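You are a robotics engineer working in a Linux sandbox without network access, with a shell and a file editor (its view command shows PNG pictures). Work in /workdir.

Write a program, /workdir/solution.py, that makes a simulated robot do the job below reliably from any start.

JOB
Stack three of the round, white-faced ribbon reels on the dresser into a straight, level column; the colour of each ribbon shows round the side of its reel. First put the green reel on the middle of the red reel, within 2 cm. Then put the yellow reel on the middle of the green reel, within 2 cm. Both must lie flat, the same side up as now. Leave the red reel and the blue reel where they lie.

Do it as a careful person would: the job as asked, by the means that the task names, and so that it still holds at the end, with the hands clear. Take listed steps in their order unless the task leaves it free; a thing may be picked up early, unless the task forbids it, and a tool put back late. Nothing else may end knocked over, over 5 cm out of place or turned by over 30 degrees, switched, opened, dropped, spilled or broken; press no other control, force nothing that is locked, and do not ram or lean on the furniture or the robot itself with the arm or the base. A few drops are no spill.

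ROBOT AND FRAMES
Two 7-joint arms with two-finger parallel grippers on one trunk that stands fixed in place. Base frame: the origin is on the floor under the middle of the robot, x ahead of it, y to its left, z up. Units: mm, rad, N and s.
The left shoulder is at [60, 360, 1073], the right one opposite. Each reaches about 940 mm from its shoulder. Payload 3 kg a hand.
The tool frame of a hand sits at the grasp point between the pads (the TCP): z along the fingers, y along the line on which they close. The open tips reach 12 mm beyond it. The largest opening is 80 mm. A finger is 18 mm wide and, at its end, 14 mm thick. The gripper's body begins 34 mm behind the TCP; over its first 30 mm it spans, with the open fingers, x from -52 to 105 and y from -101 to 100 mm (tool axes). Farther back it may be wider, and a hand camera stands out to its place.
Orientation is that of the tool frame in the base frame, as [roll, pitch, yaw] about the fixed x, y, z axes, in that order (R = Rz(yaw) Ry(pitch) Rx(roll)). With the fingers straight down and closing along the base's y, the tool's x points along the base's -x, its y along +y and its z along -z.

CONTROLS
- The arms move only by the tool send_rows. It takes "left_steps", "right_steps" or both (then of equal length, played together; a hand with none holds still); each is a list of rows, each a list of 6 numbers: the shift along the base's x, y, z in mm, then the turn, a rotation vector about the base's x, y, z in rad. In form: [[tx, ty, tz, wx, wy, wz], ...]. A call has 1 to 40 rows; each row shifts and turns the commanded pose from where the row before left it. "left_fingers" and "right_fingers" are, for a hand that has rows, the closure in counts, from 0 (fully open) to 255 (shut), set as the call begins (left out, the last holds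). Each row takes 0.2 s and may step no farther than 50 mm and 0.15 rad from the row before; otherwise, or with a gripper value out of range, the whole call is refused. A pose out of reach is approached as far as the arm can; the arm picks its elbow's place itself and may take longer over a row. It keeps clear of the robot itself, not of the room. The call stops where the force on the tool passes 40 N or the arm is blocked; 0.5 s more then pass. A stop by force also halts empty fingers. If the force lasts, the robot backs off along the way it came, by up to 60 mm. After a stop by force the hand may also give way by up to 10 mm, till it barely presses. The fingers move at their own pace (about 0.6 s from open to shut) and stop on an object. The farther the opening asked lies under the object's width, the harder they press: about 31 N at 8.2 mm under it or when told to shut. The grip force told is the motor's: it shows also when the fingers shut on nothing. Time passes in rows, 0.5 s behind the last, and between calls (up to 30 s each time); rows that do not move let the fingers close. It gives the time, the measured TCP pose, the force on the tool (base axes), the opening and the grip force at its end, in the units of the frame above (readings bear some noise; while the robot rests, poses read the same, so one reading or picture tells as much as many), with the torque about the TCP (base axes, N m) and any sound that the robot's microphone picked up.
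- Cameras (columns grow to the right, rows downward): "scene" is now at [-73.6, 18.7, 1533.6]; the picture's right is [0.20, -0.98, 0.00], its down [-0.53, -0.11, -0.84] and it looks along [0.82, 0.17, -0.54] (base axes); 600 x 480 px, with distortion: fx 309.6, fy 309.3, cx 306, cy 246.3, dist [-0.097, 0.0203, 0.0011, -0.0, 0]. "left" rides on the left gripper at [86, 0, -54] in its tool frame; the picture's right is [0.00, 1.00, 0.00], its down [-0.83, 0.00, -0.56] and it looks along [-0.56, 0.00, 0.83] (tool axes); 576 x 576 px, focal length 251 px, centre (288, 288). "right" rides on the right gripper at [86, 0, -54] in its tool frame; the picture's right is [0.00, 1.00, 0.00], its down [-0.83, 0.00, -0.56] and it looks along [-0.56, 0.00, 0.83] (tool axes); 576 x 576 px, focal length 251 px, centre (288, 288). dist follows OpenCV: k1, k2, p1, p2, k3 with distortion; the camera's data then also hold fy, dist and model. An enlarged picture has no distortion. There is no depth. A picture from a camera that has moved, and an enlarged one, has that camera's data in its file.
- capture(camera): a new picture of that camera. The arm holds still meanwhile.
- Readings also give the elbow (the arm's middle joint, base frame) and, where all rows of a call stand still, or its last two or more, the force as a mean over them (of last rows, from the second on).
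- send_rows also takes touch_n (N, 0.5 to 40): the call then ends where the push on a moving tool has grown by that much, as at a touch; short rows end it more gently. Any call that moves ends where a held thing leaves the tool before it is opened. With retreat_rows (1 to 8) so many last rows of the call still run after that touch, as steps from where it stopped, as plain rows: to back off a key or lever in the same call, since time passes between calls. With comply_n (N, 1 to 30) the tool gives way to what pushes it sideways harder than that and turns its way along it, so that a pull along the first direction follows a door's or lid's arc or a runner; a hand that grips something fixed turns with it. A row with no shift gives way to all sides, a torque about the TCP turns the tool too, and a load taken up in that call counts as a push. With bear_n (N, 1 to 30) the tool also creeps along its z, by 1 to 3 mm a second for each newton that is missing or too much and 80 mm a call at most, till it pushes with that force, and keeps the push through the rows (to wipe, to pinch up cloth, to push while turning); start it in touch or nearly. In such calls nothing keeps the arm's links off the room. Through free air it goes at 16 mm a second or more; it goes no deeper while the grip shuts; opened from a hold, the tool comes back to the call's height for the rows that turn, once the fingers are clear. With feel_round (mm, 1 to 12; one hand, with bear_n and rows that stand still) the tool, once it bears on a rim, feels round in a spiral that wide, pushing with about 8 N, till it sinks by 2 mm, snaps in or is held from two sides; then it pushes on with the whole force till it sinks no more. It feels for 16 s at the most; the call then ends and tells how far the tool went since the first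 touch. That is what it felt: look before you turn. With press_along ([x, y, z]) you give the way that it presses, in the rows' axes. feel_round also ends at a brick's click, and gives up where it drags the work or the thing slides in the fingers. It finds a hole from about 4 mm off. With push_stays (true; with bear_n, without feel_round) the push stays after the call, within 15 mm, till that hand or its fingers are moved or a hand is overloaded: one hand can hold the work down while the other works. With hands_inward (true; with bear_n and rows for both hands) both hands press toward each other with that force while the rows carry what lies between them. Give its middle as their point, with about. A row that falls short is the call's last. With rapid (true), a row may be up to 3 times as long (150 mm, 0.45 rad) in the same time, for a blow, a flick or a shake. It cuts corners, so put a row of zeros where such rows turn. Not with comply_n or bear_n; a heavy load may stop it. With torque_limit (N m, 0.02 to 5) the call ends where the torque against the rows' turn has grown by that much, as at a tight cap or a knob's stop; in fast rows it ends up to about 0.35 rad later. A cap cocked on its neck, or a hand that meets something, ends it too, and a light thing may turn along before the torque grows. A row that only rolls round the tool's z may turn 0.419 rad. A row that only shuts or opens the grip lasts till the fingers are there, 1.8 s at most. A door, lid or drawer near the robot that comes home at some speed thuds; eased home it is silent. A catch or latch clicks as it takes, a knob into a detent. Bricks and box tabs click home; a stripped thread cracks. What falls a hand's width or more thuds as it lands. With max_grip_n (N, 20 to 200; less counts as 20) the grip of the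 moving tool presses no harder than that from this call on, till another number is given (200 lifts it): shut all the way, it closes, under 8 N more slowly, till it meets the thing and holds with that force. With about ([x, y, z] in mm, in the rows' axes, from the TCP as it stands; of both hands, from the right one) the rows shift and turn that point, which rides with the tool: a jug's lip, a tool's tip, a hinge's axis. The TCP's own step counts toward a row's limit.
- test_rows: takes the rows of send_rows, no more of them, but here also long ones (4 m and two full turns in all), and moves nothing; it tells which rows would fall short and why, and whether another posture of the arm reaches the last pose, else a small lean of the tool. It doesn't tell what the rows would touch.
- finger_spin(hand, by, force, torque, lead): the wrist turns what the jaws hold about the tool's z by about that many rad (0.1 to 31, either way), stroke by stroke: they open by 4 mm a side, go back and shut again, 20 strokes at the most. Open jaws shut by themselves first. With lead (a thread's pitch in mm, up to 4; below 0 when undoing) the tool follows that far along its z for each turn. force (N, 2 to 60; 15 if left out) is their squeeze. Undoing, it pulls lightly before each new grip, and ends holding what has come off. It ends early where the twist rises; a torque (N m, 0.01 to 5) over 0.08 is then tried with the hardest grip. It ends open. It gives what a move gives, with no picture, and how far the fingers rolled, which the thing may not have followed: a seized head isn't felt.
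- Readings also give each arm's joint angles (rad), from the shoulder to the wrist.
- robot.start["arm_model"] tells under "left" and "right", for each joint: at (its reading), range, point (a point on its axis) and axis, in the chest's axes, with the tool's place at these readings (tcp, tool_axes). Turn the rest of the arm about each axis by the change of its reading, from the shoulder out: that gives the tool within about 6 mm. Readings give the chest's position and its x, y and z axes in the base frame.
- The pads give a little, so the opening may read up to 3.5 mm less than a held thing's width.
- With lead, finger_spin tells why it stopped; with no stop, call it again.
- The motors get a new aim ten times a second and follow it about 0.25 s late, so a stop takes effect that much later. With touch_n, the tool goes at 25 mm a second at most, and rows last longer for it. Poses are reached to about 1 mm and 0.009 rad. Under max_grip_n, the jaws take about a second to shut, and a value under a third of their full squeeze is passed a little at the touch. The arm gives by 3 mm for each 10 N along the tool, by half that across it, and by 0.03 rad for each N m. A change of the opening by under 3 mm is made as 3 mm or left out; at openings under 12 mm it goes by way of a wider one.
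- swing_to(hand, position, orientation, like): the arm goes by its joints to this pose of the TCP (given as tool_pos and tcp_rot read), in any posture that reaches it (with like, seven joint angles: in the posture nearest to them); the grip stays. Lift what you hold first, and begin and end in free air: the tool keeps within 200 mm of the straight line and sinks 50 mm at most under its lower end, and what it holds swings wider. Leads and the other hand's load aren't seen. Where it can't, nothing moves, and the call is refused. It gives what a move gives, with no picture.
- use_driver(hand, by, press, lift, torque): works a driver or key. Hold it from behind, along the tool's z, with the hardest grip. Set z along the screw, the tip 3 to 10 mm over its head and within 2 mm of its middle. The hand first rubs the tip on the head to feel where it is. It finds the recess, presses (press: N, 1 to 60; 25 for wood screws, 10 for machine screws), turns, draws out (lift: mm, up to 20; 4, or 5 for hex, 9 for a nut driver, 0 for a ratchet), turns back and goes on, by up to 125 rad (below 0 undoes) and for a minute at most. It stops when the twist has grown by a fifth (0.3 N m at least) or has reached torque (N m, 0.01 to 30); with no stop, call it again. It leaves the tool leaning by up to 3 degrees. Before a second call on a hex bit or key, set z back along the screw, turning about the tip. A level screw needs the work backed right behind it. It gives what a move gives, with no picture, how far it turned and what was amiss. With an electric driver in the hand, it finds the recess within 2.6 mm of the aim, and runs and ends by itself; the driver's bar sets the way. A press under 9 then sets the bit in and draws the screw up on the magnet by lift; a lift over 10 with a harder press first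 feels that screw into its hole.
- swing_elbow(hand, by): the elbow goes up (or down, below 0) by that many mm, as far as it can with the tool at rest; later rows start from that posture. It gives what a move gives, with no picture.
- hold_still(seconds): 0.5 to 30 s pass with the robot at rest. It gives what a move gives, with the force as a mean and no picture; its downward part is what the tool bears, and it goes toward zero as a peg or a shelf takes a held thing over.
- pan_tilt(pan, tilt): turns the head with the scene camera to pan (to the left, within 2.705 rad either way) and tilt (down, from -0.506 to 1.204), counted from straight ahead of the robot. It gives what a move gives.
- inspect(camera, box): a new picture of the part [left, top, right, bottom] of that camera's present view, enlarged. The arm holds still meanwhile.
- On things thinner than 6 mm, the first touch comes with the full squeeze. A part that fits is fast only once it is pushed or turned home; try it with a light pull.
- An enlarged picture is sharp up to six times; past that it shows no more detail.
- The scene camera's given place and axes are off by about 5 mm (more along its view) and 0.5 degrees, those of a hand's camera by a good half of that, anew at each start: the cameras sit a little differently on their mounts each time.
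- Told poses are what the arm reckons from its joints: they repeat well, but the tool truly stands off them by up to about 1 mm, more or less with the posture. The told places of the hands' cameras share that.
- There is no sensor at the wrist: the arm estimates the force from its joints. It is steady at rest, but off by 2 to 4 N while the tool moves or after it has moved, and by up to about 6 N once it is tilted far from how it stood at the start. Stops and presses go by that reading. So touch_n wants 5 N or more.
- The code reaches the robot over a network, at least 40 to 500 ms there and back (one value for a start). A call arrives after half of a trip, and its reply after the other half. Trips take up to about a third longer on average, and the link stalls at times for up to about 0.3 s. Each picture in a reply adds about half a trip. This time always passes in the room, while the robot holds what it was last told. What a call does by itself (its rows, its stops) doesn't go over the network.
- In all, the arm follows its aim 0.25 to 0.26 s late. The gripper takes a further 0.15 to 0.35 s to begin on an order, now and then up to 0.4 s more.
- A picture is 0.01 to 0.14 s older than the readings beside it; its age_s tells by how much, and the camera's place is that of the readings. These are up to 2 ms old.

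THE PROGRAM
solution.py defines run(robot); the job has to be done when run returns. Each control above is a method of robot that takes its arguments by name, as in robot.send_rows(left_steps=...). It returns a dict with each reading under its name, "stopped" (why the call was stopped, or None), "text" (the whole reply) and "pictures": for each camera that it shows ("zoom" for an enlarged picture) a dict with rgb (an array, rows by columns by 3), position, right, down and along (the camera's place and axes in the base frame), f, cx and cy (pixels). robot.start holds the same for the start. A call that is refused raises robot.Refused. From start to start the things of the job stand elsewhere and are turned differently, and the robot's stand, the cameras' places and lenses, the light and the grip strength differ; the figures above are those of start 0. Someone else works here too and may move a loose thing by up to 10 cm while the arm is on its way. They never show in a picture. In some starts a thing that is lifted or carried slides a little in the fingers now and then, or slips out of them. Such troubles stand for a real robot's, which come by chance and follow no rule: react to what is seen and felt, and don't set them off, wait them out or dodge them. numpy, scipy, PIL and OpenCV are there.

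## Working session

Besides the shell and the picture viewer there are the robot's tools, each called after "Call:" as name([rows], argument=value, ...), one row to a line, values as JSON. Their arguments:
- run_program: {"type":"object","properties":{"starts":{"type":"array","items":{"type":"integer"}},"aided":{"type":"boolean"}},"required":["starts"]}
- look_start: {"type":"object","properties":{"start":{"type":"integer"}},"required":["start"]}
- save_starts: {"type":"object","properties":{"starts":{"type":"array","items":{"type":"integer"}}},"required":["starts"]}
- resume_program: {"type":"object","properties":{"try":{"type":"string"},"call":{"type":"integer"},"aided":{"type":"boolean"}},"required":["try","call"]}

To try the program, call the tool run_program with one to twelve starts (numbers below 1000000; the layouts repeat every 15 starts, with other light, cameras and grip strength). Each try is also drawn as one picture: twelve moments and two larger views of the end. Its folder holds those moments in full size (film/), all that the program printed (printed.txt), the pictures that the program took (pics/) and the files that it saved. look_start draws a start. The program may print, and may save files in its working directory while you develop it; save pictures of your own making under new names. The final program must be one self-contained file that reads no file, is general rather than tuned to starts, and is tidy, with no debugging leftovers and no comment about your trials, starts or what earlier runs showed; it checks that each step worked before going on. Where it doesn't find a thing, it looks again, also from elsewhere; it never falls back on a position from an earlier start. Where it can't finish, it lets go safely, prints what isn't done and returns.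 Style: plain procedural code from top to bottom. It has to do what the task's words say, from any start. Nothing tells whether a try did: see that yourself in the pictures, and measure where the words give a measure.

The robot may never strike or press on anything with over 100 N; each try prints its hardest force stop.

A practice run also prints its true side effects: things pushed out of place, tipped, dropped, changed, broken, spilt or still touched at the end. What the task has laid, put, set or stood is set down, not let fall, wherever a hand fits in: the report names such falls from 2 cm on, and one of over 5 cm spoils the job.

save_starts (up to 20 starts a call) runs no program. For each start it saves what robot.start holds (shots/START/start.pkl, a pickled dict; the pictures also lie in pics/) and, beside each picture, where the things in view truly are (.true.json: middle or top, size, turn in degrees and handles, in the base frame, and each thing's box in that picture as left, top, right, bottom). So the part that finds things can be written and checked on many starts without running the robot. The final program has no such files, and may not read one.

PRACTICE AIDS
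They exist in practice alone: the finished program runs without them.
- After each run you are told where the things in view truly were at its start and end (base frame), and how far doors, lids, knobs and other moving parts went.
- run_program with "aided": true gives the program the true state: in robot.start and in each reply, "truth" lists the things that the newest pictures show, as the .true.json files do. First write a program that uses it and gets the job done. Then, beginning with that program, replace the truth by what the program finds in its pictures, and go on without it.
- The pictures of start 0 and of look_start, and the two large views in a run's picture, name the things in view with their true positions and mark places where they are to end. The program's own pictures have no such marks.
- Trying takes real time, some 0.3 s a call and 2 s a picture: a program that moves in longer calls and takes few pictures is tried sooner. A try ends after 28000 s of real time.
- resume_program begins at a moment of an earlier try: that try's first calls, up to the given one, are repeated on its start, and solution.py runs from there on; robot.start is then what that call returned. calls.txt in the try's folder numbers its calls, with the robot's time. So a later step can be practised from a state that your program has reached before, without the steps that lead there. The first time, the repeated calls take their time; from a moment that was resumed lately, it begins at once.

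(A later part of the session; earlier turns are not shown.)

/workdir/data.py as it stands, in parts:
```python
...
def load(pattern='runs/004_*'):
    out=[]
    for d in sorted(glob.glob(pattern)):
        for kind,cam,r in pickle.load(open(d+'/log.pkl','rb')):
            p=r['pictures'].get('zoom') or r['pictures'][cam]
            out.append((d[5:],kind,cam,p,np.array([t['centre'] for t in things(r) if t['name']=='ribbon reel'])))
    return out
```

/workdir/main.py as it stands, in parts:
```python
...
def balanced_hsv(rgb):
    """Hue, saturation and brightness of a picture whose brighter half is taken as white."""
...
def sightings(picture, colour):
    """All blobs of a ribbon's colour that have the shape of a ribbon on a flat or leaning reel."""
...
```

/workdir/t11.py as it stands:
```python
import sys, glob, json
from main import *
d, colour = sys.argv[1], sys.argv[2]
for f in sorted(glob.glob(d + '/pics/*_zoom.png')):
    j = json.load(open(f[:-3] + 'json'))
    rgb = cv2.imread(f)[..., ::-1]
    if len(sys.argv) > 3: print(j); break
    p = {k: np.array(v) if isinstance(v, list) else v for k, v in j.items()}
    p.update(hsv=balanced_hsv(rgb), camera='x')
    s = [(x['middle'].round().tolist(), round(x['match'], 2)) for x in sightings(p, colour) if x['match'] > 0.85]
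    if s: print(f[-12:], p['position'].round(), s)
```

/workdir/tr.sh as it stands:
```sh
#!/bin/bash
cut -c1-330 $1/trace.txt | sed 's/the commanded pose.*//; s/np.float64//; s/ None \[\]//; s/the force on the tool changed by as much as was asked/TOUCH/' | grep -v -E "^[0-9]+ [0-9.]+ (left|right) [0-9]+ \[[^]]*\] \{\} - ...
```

View /workdir/runs/021_start111/film.png

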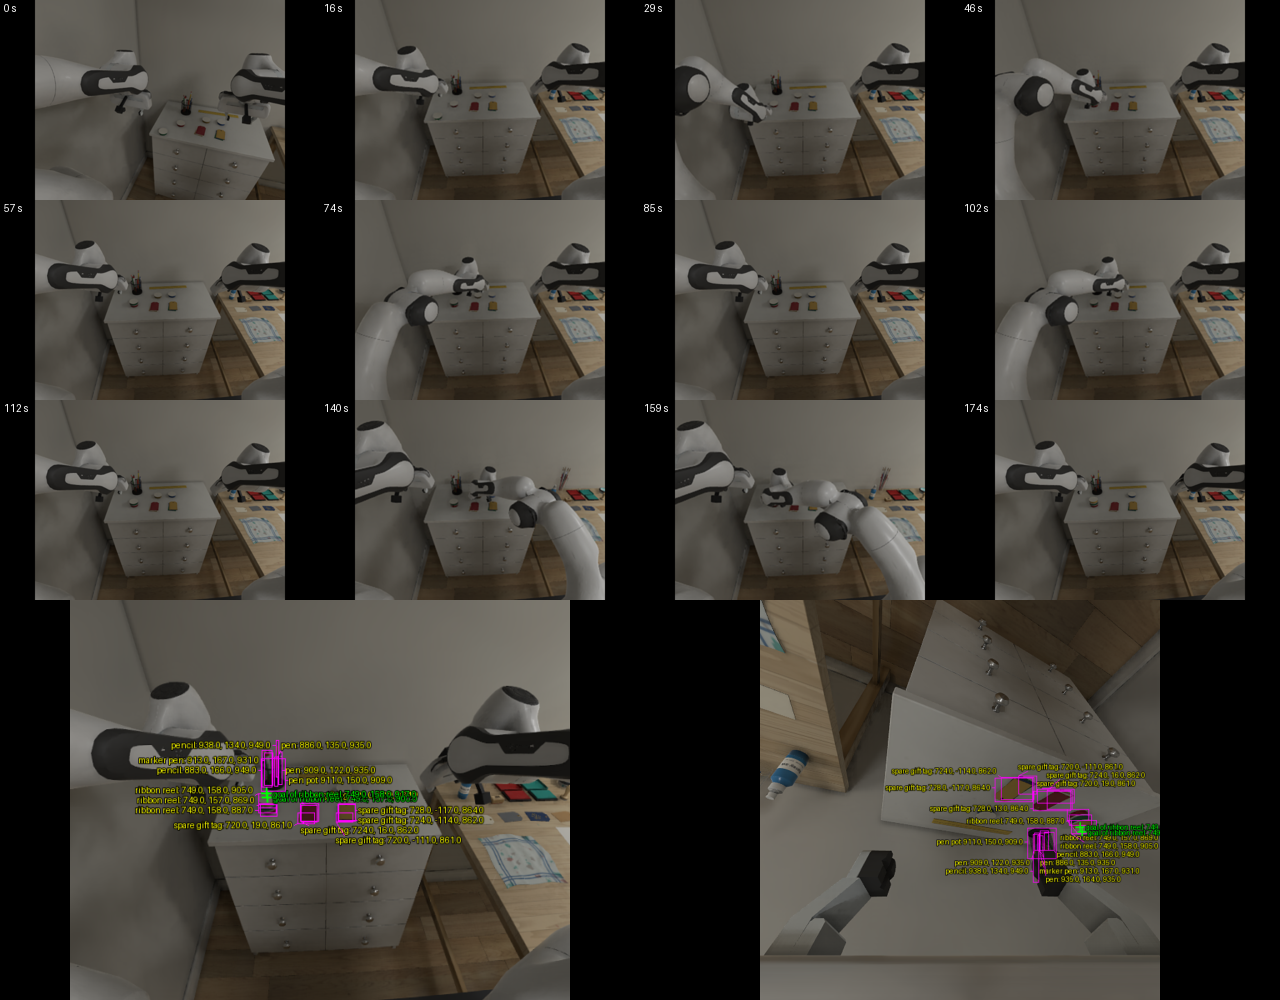

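View /workdir/runs/021_start111/pics/061_zoom.png

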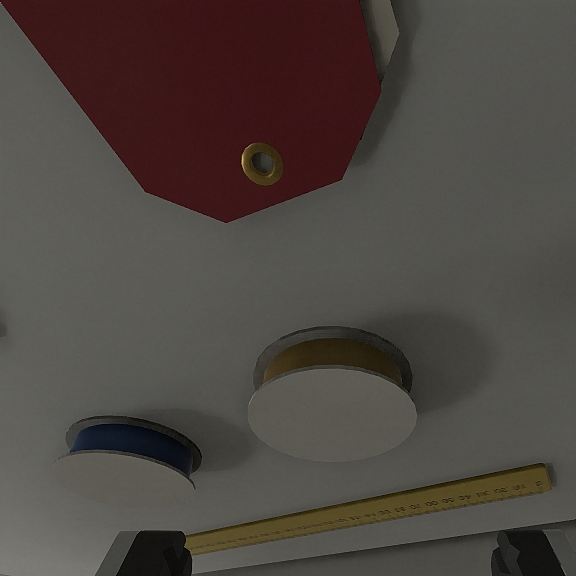

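View /workdir/runs/021_start111/pics/108_zoom.png

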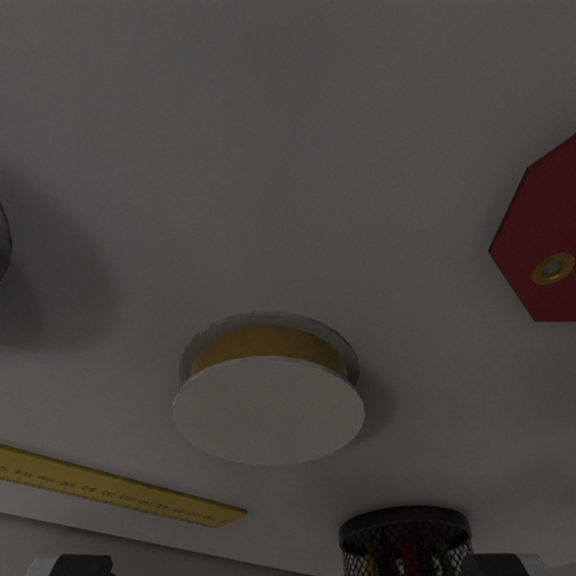

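```bash
cd /workdir && python3 -c "
import json
for c in ('scene','left','right'):
    j=json.load(open(f'shots/111/pics/000_{c}.true.json'))
    for t in (j if isinstance(j,list) else j.get('things',j)):
        if 'reel' in str(t).lower(): print(c, str(t)[:260])
"; cat runs/021_start111/pics/061_zoom.json; echo; cat runs/021_start111/pics/108_zoom.json; echo; cat runs/021_start111/pics/060_left.json; echo; cat runs/021_start111/pics/107_right.json
```

```text
scene {'name': 'ribbon reel', 'centre': [629.0, 252.0, 869.0], 'size': [60.0, 60.0, 18.0], 'yaw': -109.0, 'tilt': 0, 'foot_top_z': [860.0, 878.0], 'box': [297, 307, 318, 327]}
scene {'name': 'ribbon reel', 'centre': [749.0, 158.0, 869.0], 'size': [60.0, 60.0, 18.0], 'yaw': 28.0, 'tilt': 0, 'foot_top_z': [860.0, 878.0], 'box': [340, 288, 360, 306]}
scene {'name': 'ribbon reel', 'centre': [844.0, -13.0, 869.0], 'size': [60.0, 60.0, 18.0], 'yaw': 125.0, 'tilt': 0, 'foot_top_z': [860.0, 878.0], 'box': [401, 281, 421, 297]}
scene {'name': 'ribbon reel', 'centre': [850.0, -121.0, 869.0], 'size': [60.0, 60.0, 18.0], 'yaw': -90.0, 'tilt': 0, 'foot_top_z': [860.0, 878.0], 'box': [436, 286, 457, 303]}
left {'name': 'ribbon reel', 'centre': [629.0, 252.0, 869.0], 'size': [60.0, 60.0, 18.0], 'yaw': -109.0, 'tilt': 0, 'foot_top_z': [860.0, 878.0], 'box': [210, 299, 248, 333]}
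left {'name': 'ribbon reel', 'centre': [749.0, 158.0, 869.0], 'size': [60.0, 60.0, 18.0], 'yaw': 28.0, 'tilt': 0, 'foot_top_z': [860.0, 878.0], 'box': [175, 349, 207, 375]}
left {'name': 'ribbon reel', 'centre': [844.0, -13.0, 869.0], 'size': [60.0, 60.0, 18.0], 'yaw': 125.0, 'tilt': 0, 'foot_top_z': [860.0, 878.0], 'box': [104, 379, 138, 403]}
left {'name': 'ribbon reel', 'centre': [850.0, -121.0, 869.0], 'size': [60.0, 60.0, 18.0], 'yaw': -90.0, 'tilt': 0, 'foot_top_z': [860.0, 878.0], 'box': [55, 381, 91, 405]}
right {'name': 'ribbon reel', 'centre': [629.0, 252.0, 869.0], 'size': [60.0, 60.0, 18.0], 'yaw': -109.0, 'tilt': 0, 'foot_top_z': [860.0, 878.0], 'box': [513, 255, 567, 294]}
right {'name': 'ribbon reel', 'centre': [749.0, 158.0, 869.0], 'size': [60.0, 60.0, 18.0], 'yaw': 28.0, 'tilt': 0, 'foot_top_z': [860.0, 878.0], 'box': [430, 315, 471, 346]}
right {'name': 'ribbon reel', 'centre': [844.0, -13.0, 869.0], 'size': [60.0, 60.0, 18.0], 'yaw': 125.0, 'tilt': 0, 'foot_top_z': [860.0, 878.0], 'box': [333, 352, 365, 378]}
right {'name': 'ribbon reel', 'centre': [850.0, -121.0, 869.0], 'size': [60.0, 60.0, 18.0], 'yaw': -90.0, 'tilt': 0, 'foot_top_z': [860.0, 878.0], 'box': [281, 354, 311, 380]}
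{"position": [737.2, 40.2, 954.7], "right": [0.4238, 0.9058, 0.0043], "down": [0.5129, -0.2438, 0.8231], "along": [0.7466, -0.3466, -0.5679], "f": 426.5, "cx": 344.9, "cy": 409.5, "age_s": 0.043}
{"position": [749.0, -84.6, 951.3], "right": [-0.6427, 0.7662, 0.0021], "down": [0.4029, 0.3356, 0.8515], "along": [0.6516, 0.5481, -0.5244], "f": 425.2, "cx": 277.8, "cy": 431.2, "age_s": 0.021}
{"position": [737.2, 40.1, 954.6], "right": [0.4238, 0.9058, 0.0044], "down": [0.513, -0.244, 0.823], "along": [0.7465, -0.3465, -0.5681], "f": 251.0, "cx": 288.0, "cy": 288.0, "age_s": 0.038}
{"position": [749.0, -84.5, 951.1], "right": [-0.6427, 0.7662, 0.0023], "down": [0.4032, 0.3356, 0.8513], "along": [0.6515, 0.5481, -0.5246], "f": 251.0, "cx": 288.0, "cy": 288.0, "age_s": 0.026}
```

Call:
save_starts(starts=[100,101,102,103,104,105,106,107,108,109,110,112,113,114,115,116,117,118,119])

```text
shots/100: start.pkl, pics/000_scene.true.json, pics/000_right.true.json, pics/000_left.true.json
shots/101: start.pkl, pics/000_scene.true.json, pics/000_right.true.json, pics/000_left.true.json
shots/102: start.pkl, pics/000_scene.true.json, pics/000_right.true.json, pics/000_left.true.json
shots/103: start.pkl, pics/000_scene.true.json, pics/000_right.true.json, pics/000_left.true.json
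shots/104: start.pkl, pics/000_scene.true.json, pics/000_right.true.json, pics/000_left.true.json
shots/105: start.pkl, pics/000_scene.true.json, pics/000_right.true.json, pics/000_left.true.json
shots/106: start.pkl, pics/000_scene.true.json, pics/000_right.true.json, pics/000_left.true.json
shots/107: start.pkl, pics/000_scene.true.json, pics/000_right.true.json, pics/000_left.true.json
shots/108: start.pkl, pics/000_scene.true.json, pics/000_right.true.json, pics/000_left.true.json
shots/109: start.pkl, pics/000_scene.true.json, pics/000_right.true.json, pics/000_left.true.json
shots/110: start.pkl, pics/000_scene.true.json, pics/000_right.true.json, pics/000_left.true.json
shots/112: start.pkl, pics/000_scene.true.json, pics/000_right.true.json, pics/000_left.true.json
shots/113: start.pkl, pics/000_scene.true.json, pics/000_right.true.json, pics/000_left.true.json
shots/114: start.pkl, pics/000_scene.true.json, pics/000_right.true.json, pics/000_left.true.json
shots/115: start.pkl, pics/000_scene.true.json, pics/000_right.true.json, pics/000_left.true.json
shots/116: start.pkl, pics/000_scene.true.json, pics/000_right.true.json, pics/000_left.true.json
shots/117: start.pkl, pics/000_scene.true.json, pics/000_right.true.json, pics/000_left.true.json
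shots/118: start.pkl, pics/000_scene.true.json, pics/000_right.true.json, pics/000_left.true.json
shots/119: start.pkl, pics/000_scene.true.json, pics/000_right.true.json, pics/000_left.true.json
```

```bash
cd /workdir && ls runs | tr '\n' ' '; nproc
```

```text
002_start0 003_start0 004_start1 004_start10 004_start12 004_start13 004_start14 004_start3 004_start6 004_start8 005_start0 006_start0 007_start0 008_start0 008_start1 008_start10 008_start13 008_start7 008_start8 009_start13 010_start13 010_start2 010_start6 010_start7 011_start14 011_start2 011_start6 012_start14 013_start14 014_start14 014_start2 014_start6 014_start7 015_start100 015_start101 015_start102 015_start103 015_start104 015_start105 015_start106 015_start107 016_start102 017_start102 018_start102 019_start10 019_start12 019_start8 020_start4 020_start5 020_start9 021_start108 021_start109 021_start110 021_start111 021_start112 021_start113 021_start114 021_start115 021_start116 021_start117 021_start118 021_start119 2
```

```bash
cd /workdir && cat > t16.py <<'E'
import sys, glob, json, pickle
from main import *
out=[]
for d in sorted(glob.glob('runs/015_*')+glob.glob('runs/021_*')):
    n=d.split('start')[1]
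    truth={}
    for c in ('scene','left','right'):
        for t in json.load(open(f'shots/{n}/pics/000_{c}.true.json')):
            if t['name']=='ribbon reel': truth[tuple(t['centre'])]=1
    truth=np.array(list(truth))
    files=sorted(glob.glob(d+'/pics/*.png'))
    for prev,f in zip(files,files[1:]):
        if not f.endswith('zoom.png') or prev.endswith('zoom.png') or 'scene' in prev: continue
        j=json.load(open(f[:-3]+'json'))
        if j['position'][2]>truth[0,2]+120: continue
        p={k:np.array(v) if isinstance(v,list) else v for k,v in j.items()}
        p.update(hsv=balanced_hsv(cv2.imread(f)[...,::-1]),camera=prev.split('_')[-1][:-4])
        for colour in ('green','yellow','red'):
            for s in sightings(p,colour):
                k=np.linalg.norm(truth-s['middle'],axis=1).argmin()
                if np.linalg.norm(truth[k]-s['middle'])<14 and s['match']>0.85 and np.linalg.norm(s['middle']-s['eye'])<200:
                    out.append((n,f[-12:-9],p['camera'],colour,s['middle'],s['eye'],truth[k],s['match'],p['along']))
pickle.dump(out,open('close.pkl','wb'))
E
timeout 550 python3 t16.py; python3 - <<'E'
import pickle, numpy as np
out=pickle.load(open('/workdir/close.pkl','rb'))
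rows=[]
for n,f,cam,col,m,e,t,match,al in out:
    h=al*[1,1,0]; h/=np.linalg.norm(h); s=np.array([-h[1],h[0],0])
    pl=e+(m-e)*(t[2]-e[2])/(m[2]-e[2])
    rows.append(((m-t)@h,(m-t)@s,(m-t)[2],(pl-t)@h,(pl-t)@s))
    if max(abs((m-t)@h),abs((pl-t)@h),abs((m-t)@s))>5: print(n,f,cam,col,np.round(rows[-1],1),round(match,2))
r=np.array(rows); print(len(r)); print('mean',r.mean(0).round(2),'sd',r.std(0).round(2),'max',abs(r).max(0).round(1))
for w in (0,.25,.5,.75,1): 
    x=(1-w)*r[:,0]+w*r[:,3]; print(w,np.sqrt((x**2).mean()).round(2),abs(x).max().round(1))
E
```

```text
Traceback (most recent call last):
  File "/workdir/t16.py", line 9, in <module>
    if t['name']=='ribbon reel': truth[tuple(t['centre'])]=1
       ~^^^^^^^^
TypeError: string indices must be integers, not 'str'
Traceback (most recent call last):
  File "<stdin>", line 2, in <module>
FileNotFoundError: [Errno 2] No such file or directory: '/workdir/close.pkl'
```

```bash
cd /workdir && sed -i "s/\.true\.json')):/.true.json'))['things']:/" t16.py && timeout 550 python3 t16.py; cat > t17.py <<'E'
import pickle, numpy as np
out=pickle.load(open('/workdir/close.pkl','rb'))
rows=[]
for n,f,cam,col,m,e,t,match,al in out:
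    h=al*[1,1,0]; h/=np.linalg.norm(h); s=np.array([-h[1],h[0],0])
    pl=e+(m-e)*(t[2]-e[2])/(m[2]-e[2])
    rows.append(((m-t)@h,(m-t)@s,(m-t)[2],(pl-t)@h,(pl-t)@s))
    if max(abs((m-t)@h),abs((pl-t)@h),abs((m-t)@s))>5: print(n,f,cam,col,np.round(rows[-1],1),round(match,2))
r=np.array(rows); print(len(r)); print('mean',r.mean(0).round(2),'sd',r.std(0).round(2),'max',abs(r).max(0).round(1))
for w in (0,.25,.5,.75,1): 
    x=(1-w)*r[:,0]+w*r[:,3]; print(w,np.sqrt((x**2).mean()).round(2),abs(x).max().round(1))
E
python3 t17.py
```

```text
101 018 left green [ 5.3  1.8 -0.5  4.8  1.8] 0.96
101 029 left red [3.4 2.3 1.4 5.5 2.3] 0.95
102 051 left green [-4.2  0.8 -1.9 -6.5  0.7] 0.97
102 065 left red [-5.2  1.2 -0.1 -5.3  1.2] 0.97
108 064 left red [-1.5  5.1  0.8 -0.3  5.1] 0.98
111 019 left green [ 8.  -1.2 -6.1  0.  -1.3] 0.98
111 034 left red [ 7.8 -1.1 -5.9 -1.4 -1. ] 0.98
111 061 left yellow [ 8.3 -1.  -5.3  0.8 -0.7] 0.98
111 084 left yellow [ 8.1 -1.1 -5.2  1.  -0.9] 0.98
111 108 right yellow [-6.   3.5  1.  -4.6  3.4] 0.97
111 118 right red [-5.7  2.3  0.5 -5.   2.3] 0.97
113 017 left green [ 7.7  1.7 -9.7 -4.6  1.9] 0.98
113 029 left red [ 5.3  1.9 -7.1 -4.6  2.2] 0.97
118 018 left green [-2.  -5.6  1.5 -0.1 -5.6] 0.98
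118 030 left red [-2.9 -5.4  2.6  0.9 -5.4] 0.98
79
mean [ 0.62 -0.19 -1.15 -0.87 -0.17] sd [2.95 2.25 2.56 2.83 2.26] max [8.3 5.6 9.7 6.5 5.6]
0 3.01 8.3
0.25 2.52 6.4
0.5 2.33 5.4
0.75 2.49 6.0
1 2.96 6.5
```

```bash
cd /workdir && cat runs/021_start113/printed.txt; timeout 500 python3 t11.py runs/021_start113 yellow | sed 's/np.float64//'; python3 -c "
import json
for t in json.load(open('shots/113/pics/000_scene.true.json'))['things']:
    if 'reel' in t['name']: print(t['centre'])
"; echo; cat runs/021_start117/printed.txt;  python3 -c "
import pickle, numpy as np
for n,f,cam,col,m,e,t,match,al in pickle.load(open('close.pkl','rb')):
    if n in('117','112','108','114'): print(n,f,cam,col,(m-t).round(1))
"
```

```text
stack: the green reel, with the left hand
stack: the yellow reel, with the right hand
the fingers did not get hold of the yellow reel
stack: the yellow reel, with the right hand
done: the green reel lies on the red one, 1 mm off its middle
done: the yellow reel lies on the green one, 1 mm off its middle
005_zoom.png [ -76.   -5. 1524.] [([829.0, -129.0, 873.0], (0.93))]
007_zoom.png [ 464.  250. 1130.] [([868.0, -142.0, 848.0], (0.92))]
008_zoom.png [ 464.  251. 1130.] [([854.0, -129.0, 859.0], (0.96))]
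010_zoom.png [ 437. -378. 1126.] [([845.0, -128.0, 868.0], (0.97))]
011_zoom.png [ 437. -378. 1126.] [([847.0, -127.0, 867.0], (0.96))]
041_zoom.png [ -76.   -5. 1524.] [([836.0, -130.0, 867.0], (0.96))]
043_zoom.png [ 464.  250. 1130.] [([863.0, -138.0, 852.0], (0.95))]
044_zoom.png [ 464.  250. 1130.] [([853.0, -128.0, 859.0], (0.97))]
046_zoom.png [ 437. -378. 1126.] [([843.0, -129.0, 869.0], (0.98))]
047_zoom.png [ 437. -378. 1126.] [([848.0, -126.0, 866.0], (0.96))]
057_zoom.png [ 738. -156.  961.] [([841.0, -129.0, 872.0], (0.97))]
071_zoom.png [ -76.   -5. 1524.] [([805.0, -201.0, 861.0], (0.96))]
073_zoom.png [ 464.  250. 1130.] [([827.0, -214.0, 849.0], (0.91))]
074_zoom.png [ 464.  250. 1130.] [([817.0, -201.0, 858.0], (0.97))]
077_zoom.png [ 438. -379. 1126.] [([810.0, -197.0, 866.0], (0.98))]
087_zoom.png [ 730. -275.  961.] [([806.0, -200.0, 871.0], (0.95))]
097_zoom.png [640.  36. 956.] [([722.0, 90.0, 926.0], (0.97))]
107_zoom.png [ -76.   -5. 1524.] [([708.0, 87.0, 911.0], (0.95))]
110_zoom.png [ 462.  251. 1130.] [([722.0, 95.0, 904.0], (0.95))]
113_zoom.png [ 438. -378. 1126.] [([720.0, 86.0, 907.0], (0.96))]
114_zoom.png [ 438. -378. 1126.] [([722.0, 89.0, 905.0], (0.95))]
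[693.0, 176.0, 869.0]
[722.0, 88.0, 869.0]
[844.0, -128.0, 869.0]
[800.0, -293.0, 869.0]

stack: the green reel, with the left hand
the left hand stopped in row 6 (left hand): the held thing left the tool; the commanded pose is now the measured one
stack: the green reel, with the left hand
stack: the yellow reel, with the right hand
done: the green reel lies on the red one, 1 mm off its middle
done: the yellow reel lies on the green one, 1 mm off its middle
108 064 left red [1.  5.3 0.8]
108 088 right yellow [ 3.2  2.1 -1.7]
108 098 right red [ 3.   2.8 -1.8]
112 018 left green [ 0.3 -1.7 -0. ]
112 029 left red [-1.6 -0.9  1.8]
112 050 right yellow [ 2.   3.9 -0.4]
112 060 right red [ 2.3  3.4 -0.4]
114 053 left red [ 1.4  0.7 -1.7]
114 080 right yellow [0.8 1.2 1.1]
114 090 right red [ 1.7  1.4 -0.6]
117 026 left green [ 2.4  0.1 -3.8]
117 068 left red [ 0.9  0.6 -2.6]
117 094 right yellow [ 0.4  0.8 -0. ]
117 104 right red [ 1.1  0.9 -1.1]
```

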